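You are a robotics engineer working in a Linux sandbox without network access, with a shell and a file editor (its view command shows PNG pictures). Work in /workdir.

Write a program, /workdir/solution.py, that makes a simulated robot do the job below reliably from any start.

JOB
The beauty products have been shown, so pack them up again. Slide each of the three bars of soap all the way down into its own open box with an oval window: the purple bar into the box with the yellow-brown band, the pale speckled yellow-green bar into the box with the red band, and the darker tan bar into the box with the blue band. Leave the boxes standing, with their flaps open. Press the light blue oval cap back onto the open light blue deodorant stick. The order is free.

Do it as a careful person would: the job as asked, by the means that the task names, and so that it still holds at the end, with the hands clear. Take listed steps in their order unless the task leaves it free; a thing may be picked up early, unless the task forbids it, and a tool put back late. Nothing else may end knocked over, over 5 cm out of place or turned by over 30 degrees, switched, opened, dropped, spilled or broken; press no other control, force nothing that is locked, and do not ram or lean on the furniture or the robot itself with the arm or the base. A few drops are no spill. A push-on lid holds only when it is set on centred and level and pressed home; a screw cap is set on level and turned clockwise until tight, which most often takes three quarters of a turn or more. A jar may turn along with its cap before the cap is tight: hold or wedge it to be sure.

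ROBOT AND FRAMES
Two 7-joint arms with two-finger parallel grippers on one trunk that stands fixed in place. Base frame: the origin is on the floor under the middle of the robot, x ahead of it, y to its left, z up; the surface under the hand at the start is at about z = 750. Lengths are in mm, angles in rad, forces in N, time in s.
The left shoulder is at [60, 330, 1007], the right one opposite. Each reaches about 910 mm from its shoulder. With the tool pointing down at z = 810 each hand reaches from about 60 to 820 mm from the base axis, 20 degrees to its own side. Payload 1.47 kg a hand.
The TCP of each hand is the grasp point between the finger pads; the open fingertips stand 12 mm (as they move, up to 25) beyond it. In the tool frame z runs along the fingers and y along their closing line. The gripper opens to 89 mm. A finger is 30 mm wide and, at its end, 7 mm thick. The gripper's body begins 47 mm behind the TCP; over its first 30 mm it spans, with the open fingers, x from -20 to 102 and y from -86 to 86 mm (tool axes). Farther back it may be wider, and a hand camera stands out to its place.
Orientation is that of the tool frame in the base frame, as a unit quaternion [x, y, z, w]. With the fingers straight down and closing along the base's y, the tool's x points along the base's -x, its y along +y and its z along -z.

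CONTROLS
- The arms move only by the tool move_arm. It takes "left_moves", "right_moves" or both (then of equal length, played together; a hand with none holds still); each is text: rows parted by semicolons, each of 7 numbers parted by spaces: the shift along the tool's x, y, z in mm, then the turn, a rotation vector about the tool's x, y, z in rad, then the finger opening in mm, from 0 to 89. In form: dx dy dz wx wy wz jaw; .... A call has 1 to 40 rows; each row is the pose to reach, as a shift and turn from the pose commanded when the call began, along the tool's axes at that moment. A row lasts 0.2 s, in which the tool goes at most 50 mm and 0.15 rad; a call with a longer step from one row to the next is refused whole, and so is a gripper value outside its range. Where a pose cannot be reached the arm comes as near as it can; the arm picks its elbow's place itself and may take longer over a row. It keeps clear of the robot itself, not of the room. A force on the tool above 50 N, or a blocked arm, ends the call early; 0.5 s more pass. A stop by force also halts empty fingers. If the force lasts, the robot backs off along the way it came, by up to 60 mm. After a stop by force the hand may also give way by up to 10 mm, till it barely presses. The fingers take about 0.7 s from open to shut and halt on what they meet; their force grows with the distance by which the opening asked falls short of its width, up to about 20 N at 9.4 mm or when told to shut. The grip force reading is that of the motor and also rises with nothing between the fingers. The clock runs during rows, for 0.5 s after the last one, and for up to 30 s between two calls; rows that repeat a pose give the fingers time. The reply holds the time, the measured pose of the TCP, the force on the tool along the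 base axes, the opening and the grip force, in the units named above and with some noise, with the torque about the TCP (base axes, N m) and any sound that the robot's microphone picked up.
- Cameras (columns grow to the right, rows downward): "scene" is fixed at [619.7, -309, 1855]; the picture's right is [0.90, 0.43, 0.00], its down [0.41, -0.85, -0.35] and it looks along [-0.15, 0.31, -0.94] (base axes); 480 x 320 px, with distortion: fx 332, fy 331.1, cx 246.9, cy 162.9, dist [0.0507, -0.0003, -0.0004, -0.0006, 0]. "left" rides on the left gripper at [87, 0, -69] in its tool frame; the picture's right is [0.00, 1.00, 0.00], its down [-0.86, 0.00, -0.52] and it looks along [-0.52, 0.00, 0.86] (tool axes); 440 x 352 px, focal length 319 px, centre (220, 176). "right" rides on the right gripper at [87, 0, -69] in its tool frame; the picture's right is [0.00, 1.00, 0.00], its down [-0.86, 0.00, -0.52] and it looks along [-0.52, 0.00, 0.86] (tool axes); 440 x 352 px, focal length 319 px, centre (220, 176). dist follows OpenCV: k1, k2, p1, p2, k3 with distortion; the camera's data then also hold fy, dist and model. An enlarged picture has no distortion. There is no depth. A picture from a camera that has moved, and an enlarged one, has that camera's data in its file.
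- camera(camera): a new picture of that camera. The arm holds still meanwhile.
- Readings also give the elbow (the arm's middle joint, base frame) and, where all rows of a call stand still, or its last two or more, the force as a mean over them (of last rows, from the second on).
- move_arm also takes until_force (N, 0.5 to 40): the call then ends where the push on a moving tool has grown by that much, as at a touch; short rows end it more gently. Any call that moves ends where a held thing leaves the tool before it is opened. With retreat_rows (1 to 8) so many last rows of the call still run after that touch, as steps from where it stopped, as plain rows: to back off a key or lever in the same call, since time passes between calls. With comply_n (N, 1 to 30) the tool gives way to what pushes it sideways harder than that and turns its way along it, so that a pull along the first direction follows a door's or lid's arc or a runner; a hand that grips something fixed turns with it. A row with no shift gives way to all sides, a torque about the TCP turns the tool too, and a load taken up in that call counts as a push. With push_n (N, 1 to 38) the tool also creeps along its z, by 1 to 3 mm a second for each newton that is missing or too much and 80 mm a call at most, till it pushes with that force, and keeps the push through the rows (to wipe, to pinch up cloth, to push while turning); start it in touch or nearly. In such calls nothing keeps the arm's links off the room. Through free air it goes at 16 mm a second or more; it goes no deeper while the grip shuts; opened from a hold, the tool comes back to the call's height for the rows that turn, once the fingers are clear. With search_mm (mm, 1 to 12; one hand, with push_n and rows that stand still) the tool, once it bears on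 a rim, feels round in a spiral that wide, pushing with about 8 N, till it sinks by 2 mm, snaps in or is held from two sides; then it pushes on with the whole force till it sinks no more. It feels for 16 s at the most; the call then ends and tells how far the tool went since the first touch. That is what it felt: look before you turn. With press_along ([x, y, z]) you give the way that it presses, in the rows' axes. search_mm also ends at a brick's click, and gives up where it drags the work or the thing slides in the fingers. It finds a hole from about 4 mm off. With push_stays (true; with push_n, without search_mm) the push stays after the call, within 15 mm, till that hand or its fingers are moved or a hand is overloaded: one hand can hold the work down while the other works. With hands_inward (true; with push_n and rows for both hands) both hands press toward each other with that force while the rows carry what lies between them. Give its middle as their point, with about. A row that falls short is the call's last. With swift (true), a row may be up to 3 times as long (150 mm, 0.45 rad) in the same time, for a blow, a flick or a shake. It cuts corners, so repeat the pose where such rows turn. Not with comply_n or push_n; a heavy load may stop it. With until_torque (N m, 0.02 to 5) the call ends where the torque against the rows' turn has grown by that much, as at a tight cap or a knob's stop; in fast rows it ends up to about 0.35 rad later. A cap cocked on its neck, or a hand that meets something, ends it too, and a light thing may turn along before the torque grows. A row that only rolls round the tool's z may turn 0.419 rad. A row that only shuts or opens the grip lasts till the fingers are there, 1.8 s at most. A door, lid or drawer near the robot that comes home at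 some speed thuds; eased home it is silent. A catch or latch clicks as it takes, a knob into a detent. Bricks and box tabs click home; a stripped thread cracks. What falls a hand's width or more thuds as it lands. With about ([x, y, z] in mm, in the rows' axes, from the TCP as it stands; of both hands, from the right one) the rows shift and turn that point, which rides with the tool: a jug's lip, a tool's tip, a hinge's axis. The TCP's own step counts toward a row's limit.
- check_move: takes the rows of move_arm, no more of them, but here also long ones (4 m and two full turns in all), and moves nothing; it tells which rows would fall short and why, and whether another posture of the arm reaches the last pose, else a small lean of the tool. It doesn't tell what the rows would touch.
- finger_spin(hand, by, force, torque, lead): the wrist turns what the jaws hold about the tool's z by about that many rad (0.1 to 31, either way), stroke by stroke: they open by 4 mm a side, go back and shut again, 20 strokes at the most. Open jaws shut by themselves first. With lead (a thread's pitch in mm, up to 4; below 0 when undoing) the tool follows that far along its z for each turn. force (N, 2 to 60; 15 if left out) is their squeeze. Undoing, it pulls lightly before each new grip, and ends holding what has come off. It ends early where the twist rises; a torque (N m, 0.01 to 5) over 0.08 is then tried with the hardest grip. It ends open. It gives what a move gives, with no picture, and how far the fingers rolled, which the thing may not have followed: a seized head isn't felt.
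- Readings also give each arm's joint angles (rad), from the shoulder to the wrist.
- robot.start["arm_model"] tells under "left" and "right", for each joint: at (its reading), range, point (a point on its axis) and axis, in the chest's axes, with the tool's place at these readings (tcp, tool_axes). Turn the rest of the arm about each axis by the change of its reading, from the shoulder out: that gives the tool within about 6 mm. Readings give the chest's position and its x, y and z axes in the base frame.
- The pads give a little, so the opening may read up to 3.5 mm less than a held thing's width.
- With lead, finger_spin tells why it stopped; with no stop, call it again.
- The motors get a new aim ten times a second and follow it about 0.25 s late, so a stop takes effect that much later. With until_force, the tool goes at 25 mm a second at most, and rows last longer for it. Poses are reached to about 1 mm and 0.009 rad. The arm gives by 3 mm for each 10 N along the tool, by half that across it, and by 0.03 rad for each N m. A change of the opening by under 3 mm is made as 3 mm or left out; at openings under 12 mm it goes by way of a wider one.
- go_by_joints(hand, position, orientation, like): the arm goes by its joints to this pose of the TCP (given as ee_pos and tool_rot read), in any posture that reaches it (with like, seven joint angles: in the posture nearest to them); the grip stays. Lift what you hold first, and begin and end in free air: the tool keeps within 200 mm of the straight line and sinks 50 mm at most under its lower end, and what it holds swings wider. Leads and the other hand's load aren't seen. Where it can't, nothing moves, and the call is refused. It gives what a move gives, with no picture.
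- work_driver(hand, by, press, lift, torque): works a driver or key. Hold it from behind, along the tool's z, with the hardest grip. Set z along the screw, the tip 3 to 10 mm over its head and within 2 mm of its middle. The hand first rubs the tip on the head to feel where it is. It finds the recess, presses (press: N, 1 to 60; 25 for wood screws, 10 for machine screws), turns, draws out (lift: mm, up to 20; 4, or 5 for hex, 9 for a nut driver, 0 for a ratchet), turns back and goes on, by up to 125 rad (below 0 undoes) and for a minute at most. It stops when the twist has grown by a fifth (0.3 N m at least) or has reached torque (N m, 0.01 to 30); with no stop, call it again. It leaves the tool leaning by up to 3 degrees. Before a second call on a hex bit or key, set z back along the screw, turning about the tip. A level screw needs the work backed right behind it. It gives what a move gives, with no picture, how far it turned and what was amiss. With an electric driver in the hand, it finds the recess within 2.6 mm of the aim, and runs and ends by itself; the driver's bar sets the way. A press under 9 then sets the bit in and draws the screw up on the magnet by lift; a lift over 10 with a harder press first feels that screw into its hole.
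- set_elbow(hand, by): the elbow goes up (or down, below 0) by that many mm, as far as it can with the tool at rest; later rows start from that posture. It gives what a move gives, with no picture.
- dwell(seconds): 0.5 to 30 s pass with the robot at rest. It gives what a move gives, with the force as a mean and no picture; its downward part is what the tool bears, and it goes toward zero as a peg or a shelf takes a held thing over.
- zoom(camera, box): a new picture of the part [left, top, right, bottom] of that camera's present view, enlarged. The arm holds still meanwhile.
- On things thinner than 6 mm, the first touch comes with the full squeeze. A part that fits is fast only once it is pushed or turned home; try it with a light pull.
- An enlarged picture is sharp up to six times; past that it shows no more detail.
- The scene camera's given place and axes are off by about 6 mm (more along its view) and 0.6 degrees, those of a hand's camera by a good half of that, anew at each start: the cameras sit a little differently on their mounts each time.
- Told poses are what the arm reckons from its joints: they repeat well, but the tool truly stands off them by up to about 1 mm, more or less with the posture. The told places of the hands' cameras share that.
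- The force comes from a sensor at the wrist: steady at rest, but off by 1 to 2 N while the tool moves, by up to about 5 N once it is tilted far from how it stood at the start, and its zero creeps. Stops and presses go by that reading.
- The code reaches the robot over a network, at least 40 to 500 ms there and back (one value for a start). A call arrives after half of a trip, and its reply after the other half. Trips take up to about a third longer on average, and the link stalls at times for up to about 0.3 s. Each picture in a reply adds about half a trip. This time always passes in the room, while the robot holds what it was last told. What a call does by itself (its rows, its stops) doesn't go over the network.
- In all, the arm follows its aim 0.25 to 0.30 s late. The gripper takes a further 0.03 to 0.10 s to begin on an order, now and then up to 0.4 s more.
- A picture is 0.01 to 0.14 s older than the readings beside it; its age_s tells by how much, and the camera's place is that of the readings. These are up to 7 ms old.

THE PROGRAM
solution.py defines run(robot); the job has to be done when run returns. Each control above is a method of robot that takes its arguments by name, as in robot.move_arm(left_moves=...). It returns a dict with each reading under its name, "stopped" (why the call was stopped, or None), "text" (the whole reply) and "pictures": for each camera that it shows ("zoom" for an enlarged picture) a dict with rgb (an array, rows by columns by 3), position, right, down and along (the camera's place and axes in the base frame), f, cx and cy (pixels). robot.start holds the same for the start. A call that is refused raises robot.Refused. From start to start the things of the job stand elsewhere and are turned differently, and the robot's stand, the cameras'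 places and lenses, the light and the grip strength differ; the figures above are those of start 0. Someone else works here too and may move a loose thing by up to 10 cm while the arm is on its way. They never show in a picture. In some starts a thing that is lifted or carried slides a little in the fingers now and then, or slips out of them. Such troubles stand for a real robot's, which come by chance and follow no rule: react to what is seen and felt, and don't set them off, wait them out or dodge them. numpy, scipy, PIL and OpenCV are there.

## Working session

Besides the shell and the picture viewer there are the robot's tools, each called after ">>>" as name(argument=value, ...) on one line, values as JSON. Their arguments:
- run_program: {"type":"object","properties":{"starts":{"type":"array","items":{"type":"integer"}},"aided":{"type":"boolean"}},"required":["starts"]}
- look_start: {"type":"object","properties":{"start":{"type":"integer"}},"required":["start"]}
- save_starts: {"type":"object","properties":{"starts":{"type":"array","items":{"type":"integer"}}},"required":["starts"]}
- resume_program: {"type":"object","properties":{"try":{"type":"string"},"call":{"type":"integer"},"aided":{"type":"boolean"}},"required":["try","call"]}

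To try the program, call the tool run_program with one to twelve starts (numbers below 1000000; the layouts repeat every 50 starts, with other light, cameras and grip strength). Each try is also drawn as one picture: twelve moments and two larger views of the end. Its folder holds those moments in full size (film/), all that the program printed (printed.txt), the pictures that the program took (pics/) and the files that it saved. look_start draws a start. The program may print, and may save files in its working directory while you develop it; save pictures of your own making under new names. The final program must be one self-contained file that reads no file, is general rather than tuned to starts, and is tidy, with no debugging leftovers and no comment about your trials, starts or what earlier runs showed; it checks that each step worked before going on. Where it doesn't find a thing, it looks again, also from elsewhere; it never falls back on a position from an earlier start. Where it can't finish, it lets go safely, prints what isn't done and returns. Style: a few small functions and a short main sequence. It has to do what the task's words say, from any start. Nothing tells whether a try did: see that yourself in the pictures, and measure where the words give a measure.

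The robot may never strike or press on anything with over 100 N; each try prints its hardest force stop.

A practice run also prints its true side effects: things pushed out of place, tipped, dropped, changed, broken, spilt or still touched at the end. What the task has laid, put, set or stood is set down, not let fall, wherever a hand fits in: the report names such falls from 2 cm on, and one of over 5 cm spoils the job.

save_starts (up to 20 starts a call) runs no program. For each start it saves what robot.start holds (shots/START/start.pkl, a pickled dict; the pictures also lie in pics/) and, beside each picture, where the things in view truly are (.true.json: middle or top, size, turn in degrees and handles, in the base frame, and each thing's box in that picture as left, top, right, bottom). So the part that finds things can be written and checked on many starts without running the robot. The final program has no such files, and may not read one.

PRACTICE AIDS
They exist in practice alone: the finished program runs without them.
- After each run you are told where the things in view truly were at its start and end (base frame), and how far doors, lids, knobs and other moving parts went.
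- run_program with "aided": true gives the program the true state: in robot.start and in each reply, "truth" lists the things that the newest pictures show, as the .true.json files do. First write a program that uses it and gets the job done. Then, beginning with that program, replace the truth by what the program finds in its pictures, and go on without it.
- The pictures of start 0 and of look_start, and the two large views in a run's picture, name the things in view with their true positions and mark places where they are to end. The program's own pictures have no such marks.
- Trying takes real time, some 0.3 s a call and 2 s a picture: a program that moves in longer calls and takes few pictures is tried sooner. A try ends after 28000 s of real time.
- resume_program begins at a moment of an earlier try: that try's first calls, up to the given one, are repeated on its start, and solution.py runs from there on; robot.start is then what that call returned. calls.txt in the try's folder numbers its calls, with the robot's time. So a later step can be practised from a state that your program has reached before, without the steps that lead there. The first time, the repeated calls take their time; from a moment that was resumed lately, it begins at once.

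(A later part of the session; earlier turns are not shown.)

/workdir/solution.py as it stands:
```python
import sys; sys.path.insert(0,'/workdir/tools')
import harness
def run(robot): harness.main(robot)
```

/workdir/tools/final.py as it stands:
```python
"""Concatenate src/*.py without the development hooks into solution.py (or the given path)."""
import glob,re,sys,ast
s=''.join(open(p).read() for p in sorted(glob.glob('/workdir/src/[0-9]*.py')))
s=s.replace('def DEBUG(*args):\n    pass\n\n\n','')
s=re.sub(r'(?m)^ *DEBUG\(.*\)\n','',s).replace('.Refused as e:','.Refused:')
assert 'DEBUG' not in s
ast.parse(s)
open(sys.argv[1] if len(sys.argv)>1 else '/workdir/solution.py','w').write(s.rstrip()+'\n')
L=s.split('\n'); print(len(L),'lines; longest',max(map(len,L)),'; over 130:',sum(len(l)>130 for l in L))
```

>>> run_program(starts=[6068,6201,6204,6205,6206,6207,6209,6210,6213,6214,6215,6217], aided=true)

```text
start 6068: the program ran to its end; ended at 888 s after 428 calls; force stops 0; side effects: none; picture: runs/045_start6068/film.png
truly, at the start (base frame, mm): lavender soap middle [411.0, -132.0, 778.0], turned -120.0 degrees; lavender soap box top [539.0, -46.0, 752.0], turned -93.0 degrees; mint soap middle [336.0, -21.0, 778.0], turned 133.0 degrees; mint soap box top [885.0, -41.0, 752.0], turned -41.0 degrees; oatmeal soap middle [409.0, 337.0, 778.0], turned -62.0 degrees; oatmeal soap box top [486.0, 104.0, 752.0], turned -158.0 degrees; deodorant stick middle [781.0, 39.0, 802.0], turned -62.0 degrees; oatmeal soap box flap middle [498.0, 75.0, 823.0], turned to 160.0 degrees (shut 0.0, open 160.0); lavender soap box flap middle [570.0, -48.0, 823.0], turned to 160.0 degrees (shut 0.0, open 160.0); oatmeal soap box middle [486.0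, 104.0, 783.0], turned -158.0 degrees; lavender soap box middle [539.0, -46.0, 783.0], turned -93.0 degrees; deodorant cap middle [570.0, 240.0, 767.0], turned -90.0 degrees; perfume vial middle [621.0, -207.0, 758.0], turned -93.0 degrees; body butter jar lid middle [717.0, 310.0, 808.0], turned -76.0 degrees; perfume sample box flap middle [623.0, -261.0, 759.0], turned to 0.0 degrees (shut 0.0, open 160.0); body butter jar middle [717.0, 310.0, 780.0], turned -76.0 degrees
truly, at the end (base frame, mm): lavender soap middle [540.0, -45.0, 780.0], turned -94.0 degrees; mint soap middle [881.0, -40.0, 780.0], turned -40.0 degrees; oatmeal soap middle [486.0, 104.0, 780.0], turned -158.0 degrees; deodorant stick middle [782.0, 39.0, 802.0], turned -62.0 degrees
truly, parts that move: oatmeal soap box flap turns from 0 (shut) to 160 (open) degrees: 160 at the start, 160 to 160 on the way, 160 at the end; lavender soap box flap turns from 0 (shut) to 160 (open) degrees: 160 at the start, 160 to 160 on the way, 160 at the end; perfume sample box flap turns from 0 (shut) to 160 (open) degrees: 0 at the start, 0 to 0 on the way, 0 at the end; yellow cage hook turns from 0 (shut) to 80 (open) degrees: -0 at the start, -0 to -0 on the way, -0 at the end; yellow cage lid turns from 0 (shut) to 105 (open) degrees: -0 at the start, -0 to -0 on the way, -0 at the end; face sponge box flap turns from 0 (shut) to 160 (open) degrees: -0 at the start, -0 to -0 on the way, -0 at the end; face oil box flap turns from 0 (shut) to 160 (open) degrees: -0 at the start, -0 to -0 on the way, -0 at the end; black cage lid turns from 0 (shut) to 105 (open) degrees: -0 at the start, -0 to -0 on the way, -0 at the end
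104 the purple soap has slipped out of the fingers
166 the tan soap has slipped out of the fingers
288 the purple soap has slipped out of the fingers
ok ok ok ok cpu 242

start 6201: the program ran to its end; ended at 501 s after 242 calls; force stops 0; side effects: none; picture: runs/045_start6201/film.png
truly, at the start (base frame, mm): lavender soap middle [449.0, -115.0, 778.0], turned -155.0 degrees; lavender soap box top [619.0, -30.0, 752.0], turned -36.0 degrees; mint soap middle [386.0, -421.0, 778.0], turned -128.0 degrees; mint soap box top [557.0, -122.0, 752.0], turned -2.0 degrees; oatmeal soap middle [441.0, 228.0, 778.0], turned -50.0 degrees; oatmeal soap box top [722.0, -71.0, 752.0], turned -59.0 degrees; deodorant stick middle [843.0, 178.0, 802.0], turned -153.0 degrees; mint soap box flap middle [558.0, -91.0, 823.0], turned to 160.0 degrees (shut 0.0, open 160.0); deodorant cap middle [470.0, 140.0, 767.0], turned -90.0 degrees; mint soap box middle [557.0, -122.0, 783.0], turned -2.0 degrees; body butter jar lid middle [617.0, 210.0, 808.0], turned -76.0 degrees; body butter jar middle [617.0, 210.0, 780.0], turned -76.0 degrees; lavender soap box flap middle [637.0, -5.0, 823.0], turned to 160.0 degrees (shut 0.0, open 160.0); perfume vial middle [521.0, -307.0, 758.0], turned -93.0 degrees; lavender soap box middle [619.0, -30.0, 783.0], turned -36.0 degrees; face sponge box flap middle [685.0, -297.0, 854.0], turned to -0.0 degrees (shut 0.0, open 160.0)
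truly, at the end (base frame, mm): lavender soap middle [618.0, -30.0, 780.0], turned 145.0 degrees; lavender soap box top [618.0, -29.0, 752.0], turned -35.0 degrees; mint soap middle [557.0, -123.0, 780.0], turned 178.0 degrees; mint soap box top [556.0, -124.0, 752.0], turned -2.0 degrees; oatmeal soap middle [721.0, -72.0, 780.0], turned -59.0 degrees; deodorant stick middle [844.0, 177.0, 802.0], turned -152.0 degrees; silk hydrangea bunch middle [682.0, -569.0, 876.0], turned -90.0 degrees; black cage lid middle [575.0, -600.0, 844.0], turned to -0.0 degrees (shut 0.0, open 105.0); yellow cage lid middle [545.0, -498.0, 835.0], turned to -0.0 degrees (shut 0.0, open 105.0)
truly, parts that move: mint soap box flap turns from 0 (shut) to 160 (open) degrees: 160 at the start, 160 to 160 on the way, 160 at the end; lavender soap box flap turns from 0 (shut) to 160 (open) degrees: 160 at the start, 160 to 160 on the way, 160 at the end; face sponge box flap turns from 0 (shut) to 160 (open) degrees: -0 at the start, -0 to -0 on the way, -0 at the end; yellow cage lid turns from 0 (shut) to 105 (open) degrees: -0 at the start, -0 to -0 on the way, -0 at the end; black cage lid turns from 0 (shut) to 105 (open) degrees: -0 at the start, -0 to -0 on the way, -0 at the end; face oil box flap turns from 0 (shut) to 160 (open) degrees: -0 at the start, -0 to -0 on the way, -0 at the end; oatmeal soap box flap turns from 0 (shut) to 160 (open) degrees: 160 at the start, 160 to 160 on the way, 160 at the end; mirror head turns from 0 (shut) to 35 (open) degrees: 0 at the start, 0 to 0 on the way, 0 at the end
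ok ok ok ok cpu 109

start 6204: the program ran to its end; ended at 449 s after 240 calls; force stops 0; side effects: none; picture: runs/045_start6204/film.png
truly, at the start (base frame, mm): lavender soap middle [449.0, -109.0, 778.0], turned 44.0 degrees; lavender soap box top [703.0, 56.0, 752.0], turned -122.0 degrees; mint soap middle [267.0, -217.0, 778.0], turned -78.0 degrees; oatmeal soap middle [425.0, -5.0, 778.0], turned -134.0 degrees; oatmeal soap box top [779.0, -48.0, 752.0], turned 176.0 degrees; deodorant stick middle [870.0, 244.0, 802.0], turned -150.0 degrees; perfume vial middle [571.0, -257.0, 758.0], turned -93.0 degrees; perfume sample box flap middle [573.0, -311.0, 759.0], turned to 0.0 degrees (shut 0.0, open 160.0); perfume cap middle [615.0, -259.0, 758.0], turned -93.0 degrees; deodorant cap middle [520.0, 190.0, 767.0], turned -90.0 degrees; perfume sample box middle [613.0, -313.0, 759.0], turned 87.0 degrees; yellow cage hook middle [556.0, -444.0, 813.0], turned to -0.0 degrees (shut 0.0, open 80.0); perfume vial middle [574.0, -370.0, 758.0], turned -95.0 degrees; yellow cage lid middle [595.0, -448.0, 835.0], turned to -0.0 degrees (shut 0.0, open 105.0); face sponge box flap middle [735.0, -247.0, 854.0], turned to -0.0 degrees (shut 0.0, open 160.0); mint soap box flap middle [730.0, -158.0, 823.0], turned to 160.0 degrees (shut 0.0, open 160.0)
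truly, at the end (base frame, mm): lavender soap middle [703.0, 58.0, 780.0], turned 58.0 degrees; lavender soap box top [703.0, 59.0, 752.0], turned -122.0 degrees; mint soap middle [719.0, -129.0, 780.0], turned 19.0 degrees; mint soap box top [718.0, -128.0, 752.0], turned -161.0 degrees; oatmeal soap middle [780.0, -50.0, 780.0], turned 176.0 degrees; deodorant stick middle [871.0, 244.0, 802.0], turned -150.0 degrees
truly, parts that move: perfume sample box flap turns from 0 (shut) to 160 (open) degrees: 0 at the start, 0 to 0 on the way, 0 at the end; yellow cage hook turns from 0 (shut) to 80 (open) degrees: -0 at the start, -0 to -0 on the way, -0 at the end; yellow cage lid turns from 0 (shut) to 105 (open) degrees: -0 at the start, -0 to -0 on the way, -0 at the end; face sponge box flap turns from 0 (shut) to 160 (open) degrees: -0 at the start, -0 to -0 on the way, -0 at the end; mint soap box flap turns from 0 (shut) to 160 (open) degrees: 160 at the start, 160 to 160 on the way, 160 at the end; black cage lid turns from 0 (shut) to 105 (open) degrees: -0 at the start, -0 to -0 on the way, -0 at the end; lavender soap box flap turns from 0 (shut) to 160 (open) degrees: 160 at the start, 160 to 160 on the way, 160 at the end; face oil box flap turns from 0 (shut) to 160 (open) degrees: -0 at the start, -0 to -0 on the way, -0 at the end
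ok ok ok ok cpu 109

start 6205: the program ran to its end; ended at 516 s after 271 calls; force stops 0; side effects: none; picture: runs/045_start6205/film.png
truly, at the start (base frame, mm): lavender soap middle [292.0, 174.0, 778.0], turned 124.0 degrees; lavender soap box top [448.0, 72.0, 752.0], turned 48.0 degrees; mint soap middle [389.0, -370.0, 778.0], turned 163.0 degrees; mint soap box top [668.0, 122.0, 752.0], turned -44.0 degrees; oatmeal soap middle [401.0, 228.0, 778.0], turned -26.0 degrees; oatmeal soap box top [540.0, -127.0, 752.0], turned 166.0 degrees; deodorant stick middle [909.0, 237.0, 802.0], turned 8.0 degrees; deodorant cap middle [470.0, 240.0, 767.0], turned -90.0 degrees; body butter jar lid middle [617.0, 310.0, 808.0], turned -76.0 degrees; oatmeal soap box flap middle [532.0, -157.0, 823.0], turned to 160.0 degrees (shut 0.0, open 160.0); lavender soap box flap middle [425.0, 93.0, 823.0], turned to 160.0 degrees (shut 0.0, open 160.0); body butter jar middle [617.0, 310.0, 780.0], turned -76.0 degrees; lavender soap box middle [448.0, 72.0, 783.0], turned 48.0 degrees; oatmeal soap box middle [540.0, -127.0, 783.0], turned 166.0 degrees; perfume vial middle [521.0, -207.0, 758.0], turned -93.0 degrees; foundation cap middle [737.0, 289.0, 820.0], turned -82.0 degrees
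truly, at the end (base frame, mm): lavender soap middle [448.0, 72.0, 780.0], turned 48.0 degrees; lavender soap box top [447.0, 71.0, 752.0], turned 48.0 degrees; mint soap middle [666.0, 120.0, 780.0], turned -44.0 degrees; oatmeal soap middle [540.0, -126.0, 780.0], turned -13.0 degrees; oatmeal soap box top [539.0, -125.0, 752.0], turned 166.0 degrees; deodorant stick middle [909.0, 237.0, 802.0], turned 8.0 degrees; black cage lid middle [575.0, -500.0, 844.0], turned to -0.0 degrees (shut 0.0, open 105.0); silk hydrangea bunch middle [682.0, -469.0, 876.0], turned -90.0 degrees
truly, parts that move: oatmeal soap box flap turns from 0 (shut) to 160 (open) degrees: 160 at the start, 160 to 160 on the way, 160 at the end; lavender soap box flap turns from 0 (shut) to 160 (open) degrees: 160 at the start, 160 to 160 on the way, 160 at the end; yellow cage lid turns from 0 (shut) to 105 (open) degrees: -0 at the start, -0 to -0 on the way, -0 at the end; mint soap box flap turns from 0 (shut) to 160 (open) degrees: 160 at the start, 160 to 160 on the way, 160 at the end; black cage lid turns from 0 (shut) to 105 (open) degrees: -0 at the start, -0 to -0 on the way, -0 at the end; face oil box flap turns from 0 (shut) to 160 (open) degrees: -0 at the start, -0 to -0 on the way, -0 at the end; face sponge box flap turns from 0 (shut) to 160 (open) degrees: -0 at the start, -0 to -0 on the way, -0 at the end; diffuser gift box flap turns from 0 (shut) to 160 (open) degrees: -0 at the start, -0 to -0 on the way, -0 at the end
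ok ok ok ok cpu 114

start 6206: the program ran to its end; ended at 517 s after 231 calls; force stops 0; side effects: none; picture: runs/045_start6206/film.png
truly, at the start (base frame, mm): lavender soap middle [334.0, 85.0, 778.0], turned 179.0 degrees; lavender soap box top [678.0, -90.0, 752.0], turned 156.0 degrees; mint soap middle [261.0, -43.0, 778.0], turned 113.0 degrees; mint soap box top [802.0, -113.0, 752.0], turned 140.0 degrees; oatmeal soap middle [328.0, 327.0, 778.0], turned -134.0 degrees; oatmeal soap box top [528.0, -72.0, 752.0], turned 172.0 degrees; deodorant stick middle [722.0, 64.0, 802.0], turned 67.0 degrees; deodorant cap middle [520.0, 190.0, 767.0], turned -90.0 degrees; oatmeal soap box flap middle [524.0, -103.0, 823.0], turned to 160.0 degrees (shut 0.0, open 160.0); oatmeal soap box middle [528.0, -72.0, 783.0], turned 172.0 degrees; body butter jar lid middle [667.0, 260.0, 808.0], turned -76.0 degrees; body butter jar middle [667.0, 260.0, 780.0], turned -76.0 degrees; lavender soap box flap middle [665.0, -118.0, 823.0], turned to 160.0 degrees (shut 0.0, open 160.0); perfume vial middle [571.0, -257.0, 758.0], turned -93.0 degrees; perfume sample box flap middle [573.0, -311.0, 759.0], turned to 0.0 degrees (shut 0.0, open 160.0); lavender soap box middle [678.0, -90.0, 783.0], turned 156.0 degrees
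truly, at the end (base frame, mm): lavender soap middle [679.0, -90.0, 780.0], turned 156.0 degrees; lavender soap box top [678.0, -91.0, 752.0], turned 156.0 degrees; mint soap middle [802.0, -113.0, 780.0], turned -40.0 degrees; oatmeal soap middle [525.0, -69.0, 780.0], turned 172.0 degrees; oatmeal soap box top [527.0, -71.0, 752.0], turned 172.0 degrees; deodorant stick middle [723.0, 64.0, 802.0], turned 67.0 degrees
truly, parts that move: oatmeal soap box flap turns from 0 (shut) to 160 (open) degrees: 160 at the start, 160 to 160 on the way, 160 at the end; lavender soap box flap turns from 0 (shut) to 160 (open) degrees: 160 at the start, 160 to 160 on the way, 160 at the end; perfume sample box flap turns from 0 (shut) to 160 (open) degrees: 0 at the start, 0 to 0 on the way, 0 at the end; yellow cage lid turns from 0 (shut) to 105 (open) degrees: -0 at the start, -0 to -0 on the way, -0 at the end; face oil box flap turns from 0 (shut) to 160 (open) degrees: -0 at the start, -0 to -0 on the way, -0 at the end; mint soap box flap turns from 0 (shut) to 160 (open) degrees: 160 at the start, 160 to 160 on the way, 160 at the end; mirror head turns from 0 (shut) to 35 (open) degrees: 0 at the start, 0 to 0 on the way, 0 at the end; face sponge box flap turns from 0 (shut) to 160 (open) degrees: -0 at the start, -0 to -0 on the way, -0 at the end
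ok ok ok ok cpu 112

start 6207: the program ran to its end; ended at 448 s after 240 calls; force stops 0; side effects: none; picture: runs/045_start6207/film.png
truly, at the start (base frame, mm): lavender soap middle [271.0, -140.0, 778.0], turned 79.0 degrees; lavender soap box top [729.0, -11.0, 752.0], turned -26.0 degrees; mint soap middle [323.0, -218.0, 778.0], turned -84.0 degrees; mint soap box top [499.0, -99.0, 752.0], turned -118.0 degrees; oatmeal soap middle [378.0, 200.0, 778.0], turned 21.0 degrees; oatmeal soap box top [609.0, -114.0, 752.0], turned 144.0 degrees; deodorant stick middle [894.0, 189.0, 802.0], turned 21.0 degrees; mint soap box flap middle [526.0, -114.0, 823.0], turned to 160.0 degrees (shut 0.0, open 160.0); mint soap box middle [499.0, -99.0, 783.0], turned -118.0 degrees; oatmeal soap box flap middle [591.0, -139.0, 823.0], turned to 160.0 degrees (shut 0.0, open 160.0); deodorant cap middle [520.0, 190.0, 767.0], turned -90.0 degrees; oatmeal soap box middle [609.0, -114.0, 783.0], turned 144.0 degrees; perfume vial middle [571.0, -257.0, 758.0], turned -93.0 degrees; body butter jar lid middle [667.0, 260.0, 808.0], turned -76.0 degrees; perfume sample box flap middle [573.0, -311.0, 759.0], turned to 0.0 degrees (shut 0.0, open 160.0); perfume cap middle [615.0, -259.0, 758.0], turned -93.0 degrees
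truly, at the end (base frame, mm): lavender soap middle [728.0, -11.0, 780.0], turned -27.0 degrees; mint soap middle [498.0, -99.0, 780.0], turned -119.0 degrees; oatmeal soap middle [610.0, -113.0, 780.0], turned -37.0 degrees; deodorant stick middle [895.0, 188.0, 802.0], turned 21.0 degrees
truly, parts that move: mint soap box flap turns from 0 (shut) to 160 (open) degrees: 160 at the start, 160 to 160 on the way, 160 at the end; oatmeal soap box flap turns from 0 (shut) to 160 (open) degrees: 160 at the start, 160 to 160 on the way, 160 at the end; perfume sample box flap turns from 0 (shut) to 160 (open) degrees: 0 at the start, 0 to 0 on the way, 0 at the end; yellow cage lid turns from 0 (shut) to 105 (open) degrees: -0 at the start, -0 to -0 on the way, -0 at the end; lavender soap box flap turns from 0 (shut) to 160 (open) degrees: 160 at the start, 160 to 160 on the way, 160 at the end; face oil box flap turns from 0 (shut) to 160 (open) degrees: -0 at the start, -0 to -0 on the way, -0 at the end; mirror head turns from 0 (shut) to 35 (open) degrees: 0 at the start, 0 to 0 on the way, 0 at the end; face sponge box flap turns from 0 (shut) to 160 (open) degrees: -0 at the start, -0 to -0 on the way, -0 at the end
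ok ok ok ok cpu 108

start 6209: the program ran to its end; ended at 514 s after 227 calls; force stops 0; side effects: none; picture: runs/045_start6209/film.png
truly, at the start (base frame, mm): lavender soap middle [337.0, -95.0, 778.0], turned -75.0 degrees; lavender soap box top [650.0, -166.0, 752.0], turned -55.0 degrees; mint soap middle [448.0, -414.0, 778.0], turned 88.0 degrees; mint soap box top [457.0, -240.0, 752.0], turned 10.0 degrees; oatmeal soap middle [445.0, 167.0, 778.0], turned 83.0 degrees; oatmeal soap box top [707.0, -23.0, 752.0], turned -39.0 degrees; deodorant stick middle [643.0, 144.0, 802.0], turned -9.0 degrees; mint soap box flap middle [451.0, -210.0, 823.0], turned to 160.0 degrees (shut 0.0, open 160.0); mint soap box middle [457.0, -240.0, 783.0], turned 10.0 degrees; deodorant cap middle [520.0, 190.0, 767.0], turned -90.0 degrees; yellow cage hook middle [556.0, -444.0, 813.0], turned to -0.0 degrees (shut 0.0, open 80.0); perfume vial middle [571.0, -257.0, 758.0], turned -93.0 degrees; perfume sample box flap middle [573.0, -311.0, 759.0], turned to 0.0 degrees (shut 0.0, open 160.0); yellow cage lid middle [595.0, -448.0, 835.0], turned to -0.0 degrees (shut 0.0, open 105.0); perfume vial middle [574.0, -370.0, 758.0], turned -95.0 degrees; perfume cap middle [615.0, -259.0, 758.0], turned -93.0 degrees
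truly, at the end (base frame, mm): lavender soap middle [649.0, -167.0, 780.0], turned 126.0 degrees; lavender soap box top [647.0, -166.0, 752.0], turned -54.0 degrees; mint soap middle [458.0, -243.0, 780.0], turned -169.0 degrees; mint soap box top [458.0, -243.0, 752.0], turned 11.0 degrees; oatmeal soap middle [707.0, -24.0, 780.0], turned 141.0 degrees; oatmeal soap box top [706.0, -23.0, 752.0], turned -39.0 degrees; deodorant stick middle [642.0, 145.0, 802.0], turned -9.0 degrees
truly, parts that move: mint soap box flap turns from 0 (shut) to 160 (open) degrees: 160 at the start, 160 to 160 on the way, 160 at the end; yellow cage hook turns from 0 (shut) to 80 (open) degrees: -0 at the start, -0 to -0 on the way, -0 at the end; perfume sample box flap turns from 0 (shut) to 160 (open) degrees: 0 at the start, 0 to 0 on the way, 0 at the end; yellow cage lid turns from 0 (shut) to 105 (open) degrees: -0 at the start, -0 to -0 on the way, -0 at the end; oatmeal soap box flap turns from 0 (shut) to 160 (open) degrees: 160 at the start, 160 to 160 on the way, 160 at the end; black cage lid turns from 0 (shut) to 105 (open) degrees: -0 at the start, -0 to -0 on the way, -0 at the end; face oil box flap turns from 0 (shut) to 160 (open) degrees: -0 at the start, -0 to -0 on the way, -0 at the end; lavender soap box flap turns from 0 (shut) to 160 (open) degrees: 160 at the start, 160 to 160 on the way, 160 at the end
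ok ok ok ok cpu 104

start 6210: the program ran to its end; ended at 1015 s after 483 calls; force stops 0; side effects: none; picture: runs/045_start6210/film.png
truly, at the start (base frame, mm): lavender soap middle [489.0, -282.0, 778.0], turned -32.0 degrees; lavender soap box top [767.0, -108.0, 752.0], turned 39.0 degrees; mint soap middle [338.0, -60.0, 778.0], turned -30.0 degrees; oatmeal soap middle [373.0, 123.0, 778.0], turned -148.0 degrees; oatmeal soap box top [644.0, 2.0, 752.0], turned 89.0 degrees; deodorant stick middle [737.0, 38.0, 802.0], turned 86.0 degrees; deodorant cap middle [570.0, 190.0, 767.0], turned -90.0 degrees; mint soap box flap middle [608.0, -160.0, 823.0], turned to 160.0 degrees (shut 0.0, open 160.0); oatmeal soap box flap middle [613.0, 2.0, 823.0], turned to 160.0 degrees (shut 0.0, open 160.0); body butter jar lid middle [717.0, 260.0, 808.0], turned -76.0 degrees; mint soap box middle [615.0, -190.0, 783.0], turned 13.0 degrees; body butter jar middle [717.0, 260.0, 780.0], turned -76.0 degrees; perfume vial middle [621.0, -257.0, 758.0], turned -93.0 degrees; oatmeal soap box middle [644.0, 2.0, 783.0], turned 89.0 degrees; perfume sample box flap middle [623.0, -311.0, 759.0], turned to 0.0 degrees (shut 0.0, open 160.0); yellow cage hook middle [606.0, -444.0, 813.0], turned to -0.0 degrees (shut 0.0, open 80.0)
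truly, at the end (base frame, mm): lavender soap middle [767.0, -109.0, 780.0], turned 41.0 degrees; lavender soap box top [766.0, -110.0, 752.0], turned 41.0 degrees; mint soap middle [615.0, -191.0, 780.0], turned 13.0 degrees; oatmeal soap middle [649.0, -6.0, 780.0], turned -91.0 degrees; deodorant stick middle [738.0, 38.0, 802.0], turned 86.0 degrees
truly, parts that move: mint soap box flap turns from 0 (shut) to 160 (open) degrees: 160 at the start, 160 to 160 on the way, 160 at the end; oatmeal soap box flap turns from 0 (shut) to 160 (open) degrees: 160 at the start, 160 to 160 on the way, 160 at the end; perfume sample box flap turns from 0 (shut) to 160 (open) degrees: 0 at the start, 0 to 0 on the way, 0 at the end; yellow cage hook turns from 0 (shut) to 80 (open) degrees: -0 at the start, -0 to -0 on the way, -0 at the end; yellow cage lid turns from 0 (shut) to 105 (open) degrees: -0 at the start, -0 to -0 on the way, -0 at the end; black cage lid turns from 0 (shut) to 105 (open) degrees: -0 at the start, -0 to -0 on the way, -0 at the end; lavender soap box flap turns from 0 (shut) to 160 (open) degrees: 160 at the start, 160 to 160 on the way, 160 at the end; face oil box flap turns from 0 (shut) to 160 (open) degrees: -0 at the start, -0 to -0 on the way, -0 at the end
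176 the purple soap has slipped out of the fingers
219 the purple soap has slipped out of the fingers
269 the cap has slipped out of the fingers
340 the cap stands the other way up
347 the fingers met something on their way to the cap
391 the cap has slipped out of the fingers
ok ok ok ok cpu 219

start 6213: the program ran to its end; ended at 1069 s after 506 calls; force stops 0; side effects: none; picture: runs/045_start6213/film.png
truly, at the start (base frame, mm): lavender soap middle [323.0, 11.0, 778.0], turned 49.0 degrees; lavender soap box top [664.0, -120.0, 752.0], turned -80.0 degrees; mint soap middle [442.0, -216.0, 778.0], turned -30.0 degrees; mint soap box top [526.0, -97.0, 752.0], turned 18.0 degrees; oatmeal soap middle [285.0, 249.0, 778.0], turned -53.0 degrees; oatmeal soap box top [489.0, 11.0, 752.0], turned 127.0 degrees; deodorant stick middle [785.0, -158.0, 802.0], turned 61.0 degrees; oatmeal soap box flap middle [464.0, -8.0, 823.0], turned to 160.0 degrees (shut 0.0, open 160.0); mint soap box flap middle [516.0, -68.0, 823.0], turned to 160.0 degrees (shut 0.0, open 160.0); deodorant cap middle [520.0, 140.0, 767.0], turned -90.0 degrees; oatmeal soap box middle [489.0, 11.0, 783.0], turned 127.0 degrees; mint soap box middle [526.0, -97.0, 783.0], turned 18.0 degrees; body butter jar lid middle [667.0, 210.0, 808.0], turned -76.0 degrees; perfume vial middle [571.0, -307.0, 758.0], turned -93.0 degrees; lavender soap box flap middle [695.0, -115.0, 823.0], turned to 160.0 degrees (shut 0.0, open 160.0); body butter jar middle [667.0, 210.0, 780.0], turned -76.0 degrees
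truly, at the end (base frame, mm): lavender soap middle [663.0, -121.0, 780.0], turned 100.0 degrees; lavender soap box top [662.0, -122.0, 752.0], turned -80.0 degrees; mint soap middle [527.0, -99.0, 780.0], turned 18.0 degrees; mint soap box top [526.0, -99.0, 752.0], turned 18.0 degrees; oatmeal soap middle [487.0, 12.0, 780.0], turned -52.0 degrees; deodorant stick middle [786.0, -159.0, 802.0], turned 62.0 degrees
truly, parts that move: oatmeal soap box flap turns from 0 (shut) to 160 (open) degrees: 160 at the start, 160 to 160 on the way, 160 at the end; mint soap box flap turns from 0 (shut) to 160 (open) degrees: 160 at the start, 160 to 160 on the way, 160 at the end; lavender soap box flap turns from 0 (shut) to 160 (open) degrees: 160 at the start, 160 to 160 on the way, 160 at the end; yellow cage lid turns from 0 (shut) to 105 (open) degrees: -0 at the start, -0 to -0 on the way, -0 at the end; face oil box flap turns from 0 (shut) to 160 (open) degrees: -0 at the start, -0 to -0 on the way, -0 at the end; mirror head turns from 0 (shut) to 35 (open) degrees: 0 at the start, 0 to 0 on the way, 0 at the end; face sponge box flap turns from 0 (shut) to 160 (open) degrees: -0 at the start, -0 to -0 on the way, -0 at the end; diffuser gift box flap turns from 0 (shut) to 160 (open) degrees: -0 at the start, -0 to -0 on the way, -0 at the end
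139 the purple soap has slipped out of the fingers
195 the purple soap has slipped out of the fingers
247 the purple soap has slipped out of the fingers
300 the purple soap has slipped out of the fingers
357 the purple soap has slipped out of the fingers
ok ok ok ok cpu 296

start 6214: the program ran to its end; ended at 900 s after 446 calls; force stops 0; side effects: none; picture: runs/045_start6214/film.png
truly, at the start (base frame, mm): lavender soap middle [374.0, 189.0, 778.0], turned -62.0 degrees; lavender soap box top [779.0, -38.0, 752.0], turned -169.0 degrees; mint soap middle [346.0, -227.0, 778.0], turned -84.0 degrees; mint soap box top [516.0, -105.0, 752.0], turned -45.0 degrees; oatmeal soap middle [489.0, 341.0, 778.0], turned 56.0 degrees; oatmeal soap box top [465.0, 50.0, 752.0], turned -94.0 degrees; deodorant stick middle [583.0, 191.0, 802.0], turned -109.0 degrees; mint soap box flap middle [538.0, -83.0, 823.0], turned to 160.0 degrees (shut 0.0, open 160.0); oatmeal soap box flap middle [496.0, 48.0, 823.0], turned to 160.0 degrees (shut 0.0, open 160.0); mint soap box middle [516.0, -105.0, 783.0], turned -45.0 degrees; oatmeal soap box middle [465.0, 50.0, 783.0], turned -94.0 degrees; deodorant cap middle [520.0, 190.0, 767.0], turned -90.0 degrees; body butter jar lid middle [667.0, 260.0, 808.0], turned -76.0 degrees; perfume vial middle [571.0, -257.0, 758.0], turned -93.0 degrees; body butter jar middle [667.0, 260.0, 780.0], turned -76.0 degrees; perfume cap middle [615.0, -259.0, 758.0], turned -93.0 degrees
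truly, at the end (base frame, mm): lavender soap middle [779.0, -39.0, 780.0], turned 12.0 degrees; mint soap middle [511.0, -109.0, 780.0], turned -43.0 degrees; oatmeal soap middle [465.0, 50.0, 780.0], turned -94.0 degrees; deodorant stick middle [583.0, 191.0, 802.0], turned -109.0 degrees
truly, parts that move: mint soap box flap turns from 0 (shut) to 160 (open) degrees: 160 at the start, 160 to 160 on the way, 160 at the end; oatmeal soap box flap turns from 0 (shut) to 160 (open) degrees: 160 at the start, 160 to 160 on the way, 160 at the end; perfume sample box flap turns from 0 (shut) to 160 (open) degrees: 0 at the start, 0 to 0 on the way, 0 at the end; face oil box flap turns from 0 (shut) to 160 (open) degrees: -0 at the start, -0 to -0 on the way, -0 at the end; lavender soap box flap turns from 0 (shut) to 160 (open) degrees: 160 at the start, 160 to 160 on the way, 160 at the end; mirror head turns from 0 (shut) to 35 (open) degrees: 0 at the start, 0 to 0 on the way, 0 at the end; face sponge box flap turns from 0 (shut) to 160 (open) degrees: -0 at the start, -0 to -0 on the way, -0 at the end; diffuser gift box flap turns from 0 (shut) to 160 (open) degrees: -0 at the start, -0 to -0 on the way, -0 at the end
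172 the purple soap has slipped out of the fingers
223 the purple soap has slipped out of the fingers
270 the purple soap has slipped out of the fingers
347 the purple soap has slipped out of the fingers
ok ok ok ok cpu 243

start 6215: the program ran to its end; ended at 458 s after 236 calls; force stops 0; side effects: none; picture: runs/045_start6215/film.png
truly, at the start (base frame, mm): lavender soap middle [332.0, -18.0, 778.0], turned 130.0 degrees; lavender soap box top [598.0, -127.0, 752.0], turned -110.0 degrees; mint soap middle [252.0, -147.0, 778.0], turned 127.0 degrees; mint soap box top [425.0, -39.0, 752.0], turned -128.0 degrees; oatmeal soap middle [330.0, 319.0, 778.0], turned 66.0 degrees; deodorant stick middle [708.0, -75.0, 802.0], turned 124.0 degrees; mint soap box flap middle [449.0, -58.0, 823.0], turned to 160.0 degrees (shut 0.0, open 160.0); mint soap box middle [425.0, -39.0, 783.0], turned -128.0 degrees; lavender soap box flap middle [627.0, -137.0, 823.0], turned to 160.0 degrees (shut 0.0, open 160.0); perfume vial middle [521.0, -257.0, 758.0], turned -93.0 degrees; deodorant cap middle [470.0, 190.0, 767.0], turned -90.0 degrees; lavender soap box middle [598.0, -127.0, 783.0], turned -110.0 degrees; oatmeal soap box flap middle [583.0, 139.0, 823.0], turned to 160.0 degrees (shut 0.0, open 160.0); face sponge box flap middle [685.0, -247.0, 854.0], turned to -0.0 degrees (shut 0.0, open 160.0); perfume cap middle [565.0, -259.0, 758.0], turned -93.0 degrees; citrus perfume spray head middle [568.0, -259.0, 758.0], slid to -0.0 (shut 0.0, open 2.0)
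truly, at the end (base frame, mm): lavender soap middle [595.0, -126.0, 780.0], turned 71.0 degrees; lavender soap box top [594.0, -127.0, 752.0], turned -109.0 degrees; mint soap middle [424.0, -39.0, 780.0], turned 51.0 degrees; mint soap box top [423.0, -39.0, 752.0], turned -129.0 degrees; oatmeal soap middle [599.0, 111.0, 780.0], turned 29.0 degrees; deodorant stick middle [708.0, -75.0, 802.0], turned 124.0 degrees; silk hydrangea bunch middle [682.0, -519.0, 876.0], turned -90.0 degrees; black cage lid middle [575.0, -550.0, 844.0], turned to -0.0 degrees (shut 0.0, open 105.0); yellow cage lid middle [545.0, -448.0, 835.0], turned to -0.0 degrees (shut 0.0, open 105.0)
truly, parts that move: mint soap box flap turns from 0 (shut) to 160 (open) degrees: 160 at the start, 160 to 160 on the way, 160 at the end; lavender soap box flap turns from 0 (shut) to 160 (open) degrees: 160 at the start, 160 to 160 on the way, 160 at the end; oatmeal soap box flap turns from 0 (shut) to 160 (open) degrees: 160 at the start, 160 to 160 on the way, 160 at the end; face sponge box flap turns from 0 (shut) to 160 (open) degrees: -0 at the start, -0 to -0 on the way, -0 at the end; citrus perfume spray head slides from 0 (shut) to 2 (open) mm: -0 at the start, -0 to -0 on the way, -0 at the end; yellow cage lid turns from 0 (shut) to 105 (open) degrees: -0 at the start, -0 to -0 on the way, -0 at the end; black cage lid turns from 0 (shut) to 105 (open) degrees: -0 at the start, -0 to -0 on the way, -0 at the end; face oil box flap turns from 0 (shut) to 160 (open) degrees: -0 at the start, -0 to -0 on the way, -0 at the end
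ok ok ok ok cpu 123

start 6217: the program ran to its end; ended at 472 s after 239 calls; force stops 0; side effects: none; picture: runs/045_start6217/film.png
truly, at the start (base frame, mm): lavender soap middle [260.0, -249.0, 778.0], turned 122.0 degrees; lavender soap box top [699.0, -42.0, 752.0], turned -16.0 degrees; mint soap middle [399.0, -263.0, 778.0], turned -157.0 degrees; mint soap box top [462.0, 32.0, 752.0], turned -88.0 degrees; oatmeal soap middle [335.0, 145.0, 778.0], turned 15.0 degrees; oatmeal soap box top [589.0, 49.0, 752.0], turned -160.0 degrees; deodorant stick middle [620.0, 140.0, 802.0], turned 160.0 degrees; mint soap box flap middle [493.0, 33.0, 823.0], turned to 160.0 degrees (shut 0.0, open 160.0); deodorant cap middle [470.0, 190.0, 767.0], turned -90.0 degrees; mint soap box middle [462.0, 32.0, 783.0], turned -88.0 degrees; body butter jar lid middle [617.0, 260.0, 808.0], turned -76.0 degrees; oatmeal soap box flap middle [600.0, 20.0, 823.0], turned to 160.0 degrees (shut 0.0, open 160.0); perfume vial middle [521.0, -257.0, 758.0], turned -93.0 degrees; oatmeal soap box middle [589.0, 49.0, 783.0], turned -160.0 degrees; perfume sample box flap middle [523.0, -311.0, 759.0], turned to 0.0 degrees (shut 0.0, open 160.0); body butter jar middle [617.0, 260.0, 780.0], turned -76.0 degrees
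truly, at the end (base frame, mm): lavender soap middle [698.0, -42.0, 780.0], turned -16.0 degrees; lavender soap box top [699.0, -43.0, 752.0], turned -16.0 degrees; mint soap middle [462.0, 33.0, 780.0], turned -88.0 degrees; mint soap box top [460.0, 32.0, 752.0], turned -88.0 degrees; oatmeal soap middle [590.0, 49.0, 780.0], turned 20.0 degrees; oatmeal soap box top [590.0, 48.0, 752.0], turned -160.0 degrees; deodorant stick middle [619.0, 140.0, 802.0], turned 161.0 degrees; silk hydrangea bunch middle [682.0, -519.0, 876.0], turned -90.0 degrees; black cage lid middle [575.0, -550.0, 844.0], turned to -0.0 degrees (shut 0.0, open 105.0); yellow cage lid middle [545.0, -448.0, 835.0], turned to -0.0 degrees (shut 0.0, open 105.0)
truly, parts that move: mint soap box flap turns from 0 (shut) to 160 (open) degrees: 160 at the start, 160 to 160 on the way, 160 at the end; oatmeal soap box flap turns from 0 (shut) to 160 (open) degrees: 160 at the start, 160 to 160 on the way, 160 at the end; perfume sample box flap turns from 0 (shut) to 160 (open) degrees: 0 at the start, 0 to 0 on the way, 0 at the end; yellow cage lid turns from 0 (shut) to 105 (open) degrees: -0 at the start, -0 to -0 on the way, -0 at the end; yellow cage hook turns from 0 (shut) to 80 (open) degrees: -0 at the start, -0 to -0 on the way, -0 at the end; lavender soap box flap turns from 0 (shut) to 160 (open) degrees: 160 at the start, 160 to 160 on the way, 160 at the end; face oil box flap turns from 0 (shut) to 160 (open) degrees: -0 at the start, -0 to -0 on the way, -0 at the end; mirror head turns from 0 (shut) to 35 (open) degrees: 0 at the start, 0 to 0 on the way, 0 at the end
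ok ok ok ok cpu 126
```

```bash
cd /workdir; python tools/summ.py 045_start6068 | cut -c1-170; python tools/summ.py 045_start6210 | cut -c1-170; python tools/summ.py 045_start62 | grep -vE "^045" | grep -oE "(locate|check|held)0\.[0-9]+@[0-9]+|ref@[0-9]+|in-?[0-9]+|p\[[^]]*\]|psnap" | sed -E 's/@.*//' | sort | uniq -c | sort -k2 | awk '{printf "%s:%s ",$2$3,$1}'
```

```text
045_start6068 t877 ferr 103.6 .14/.91 -.18/.96 .56/.87 .26/1.01 -.04/1.0 .01/1.01 .26/1.0 .01/1.01 -.04/1.0 .25/1.0 -.04/1.0 .01/1.01 .25/1.0 -.04/1.0  low 0.81@50 WRONG(
 89 pur:rT0(0.0+0.1) !104 
 156 tan:lT0(0.1+0.1) !166 
 216 tan:lT15(0.4+0.1) e[0.9 -1. -0.9] in1 p[-0.3] 
 246 cap:lT30(0.5+0.4) e[-0.3 -0.7 -1.3] in0 psnap p[-0.1] 
 277 pur:lT0s(0.6+0.6) !288 
 332 pur:rT0s(0.6+0.6) e[0.5 -0.7 0.3] in-1 p[-0.2] 
 363 spe:rT15>408,-108(2.3+0.9) slid@378 
 382 spe:lT55(0.9+10.0) e[-0.5 -0.2 -0.5] in1 p[-0.1]
045_start6210 t1005 ferr 2.2 .15/.96 -.15/.95 .57/.85 .03/1.01 -.03/1.0 .32/1.0 .31/.99 .29/1.0  low 0.79@51 
 98 spe:rT0(0.1+0.0) slid@116 e[-0.2 1.4 0.8] in-0 p[0.2] 
 132 tan:rT0(0.0+0.1) e[0.2 0. 0.2] in-2 p[-0.2] 
 163 pur:rT30(0.2+0.1) !176 
 210 pur:rT15(0.0+0.2) !219 
 254 cap:lE30(0.4+0.4) !269 
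 301 pur:rT15(0.5+0.6) e[0.2 1.3 1.1] in-1 p[-0.4] 
 332 cap:lE45bs(13.0+1.0) !340 
 340 cap:l_E45b>408,36(13.4+0.1) !347 
 347 cap:r_E45b>408,-60(13.6+0.0) 
 373 cap:l_T0>408,36(0.0+0.0) !391 
 425 cap:l_E-32>504,36(0.5+0.1) held0.72@434 slid@442 
 446 cap:lE15(0.4+0.5) held0.79@465 slid@465 e[-1.3 -0.2 -2.5] in1 psnap p[-0.]
held0.31:1 held0.72:1 held0.79:1 in-0:6 in-1:11 in-2:1 in0:11 in1:15 p[-0.1]:5 p[-0.2]:7 p[-0.3]:3 p[-0.4]:4 p[-0.5]:4 p[-0.6]:1 p[-0.9]:3 p[-0.]:2 p[-1.]:1 p[-2.8]:1 p[-3.1]:1 p[0.1]:4 p[0.2]:2 p[0.3]:2 p[0.4]:2 p[0.8]:1 p[0.]:1 psnap:11 ref:1 
```

```bash
cd /workdir; python tools/final.py; cp solution.py tools/final_v3.py; python -m pyflakes solution.py 2>&1 | head; grep -nE "DEBUG|open\(|truth|start ?[0-9]" solution.py | head; awk 'length>120' solution.py | wc -l
```

```text
1269 lines; longest 119 ; over 130: 0
python3.13: No module named pyflakes
0
```

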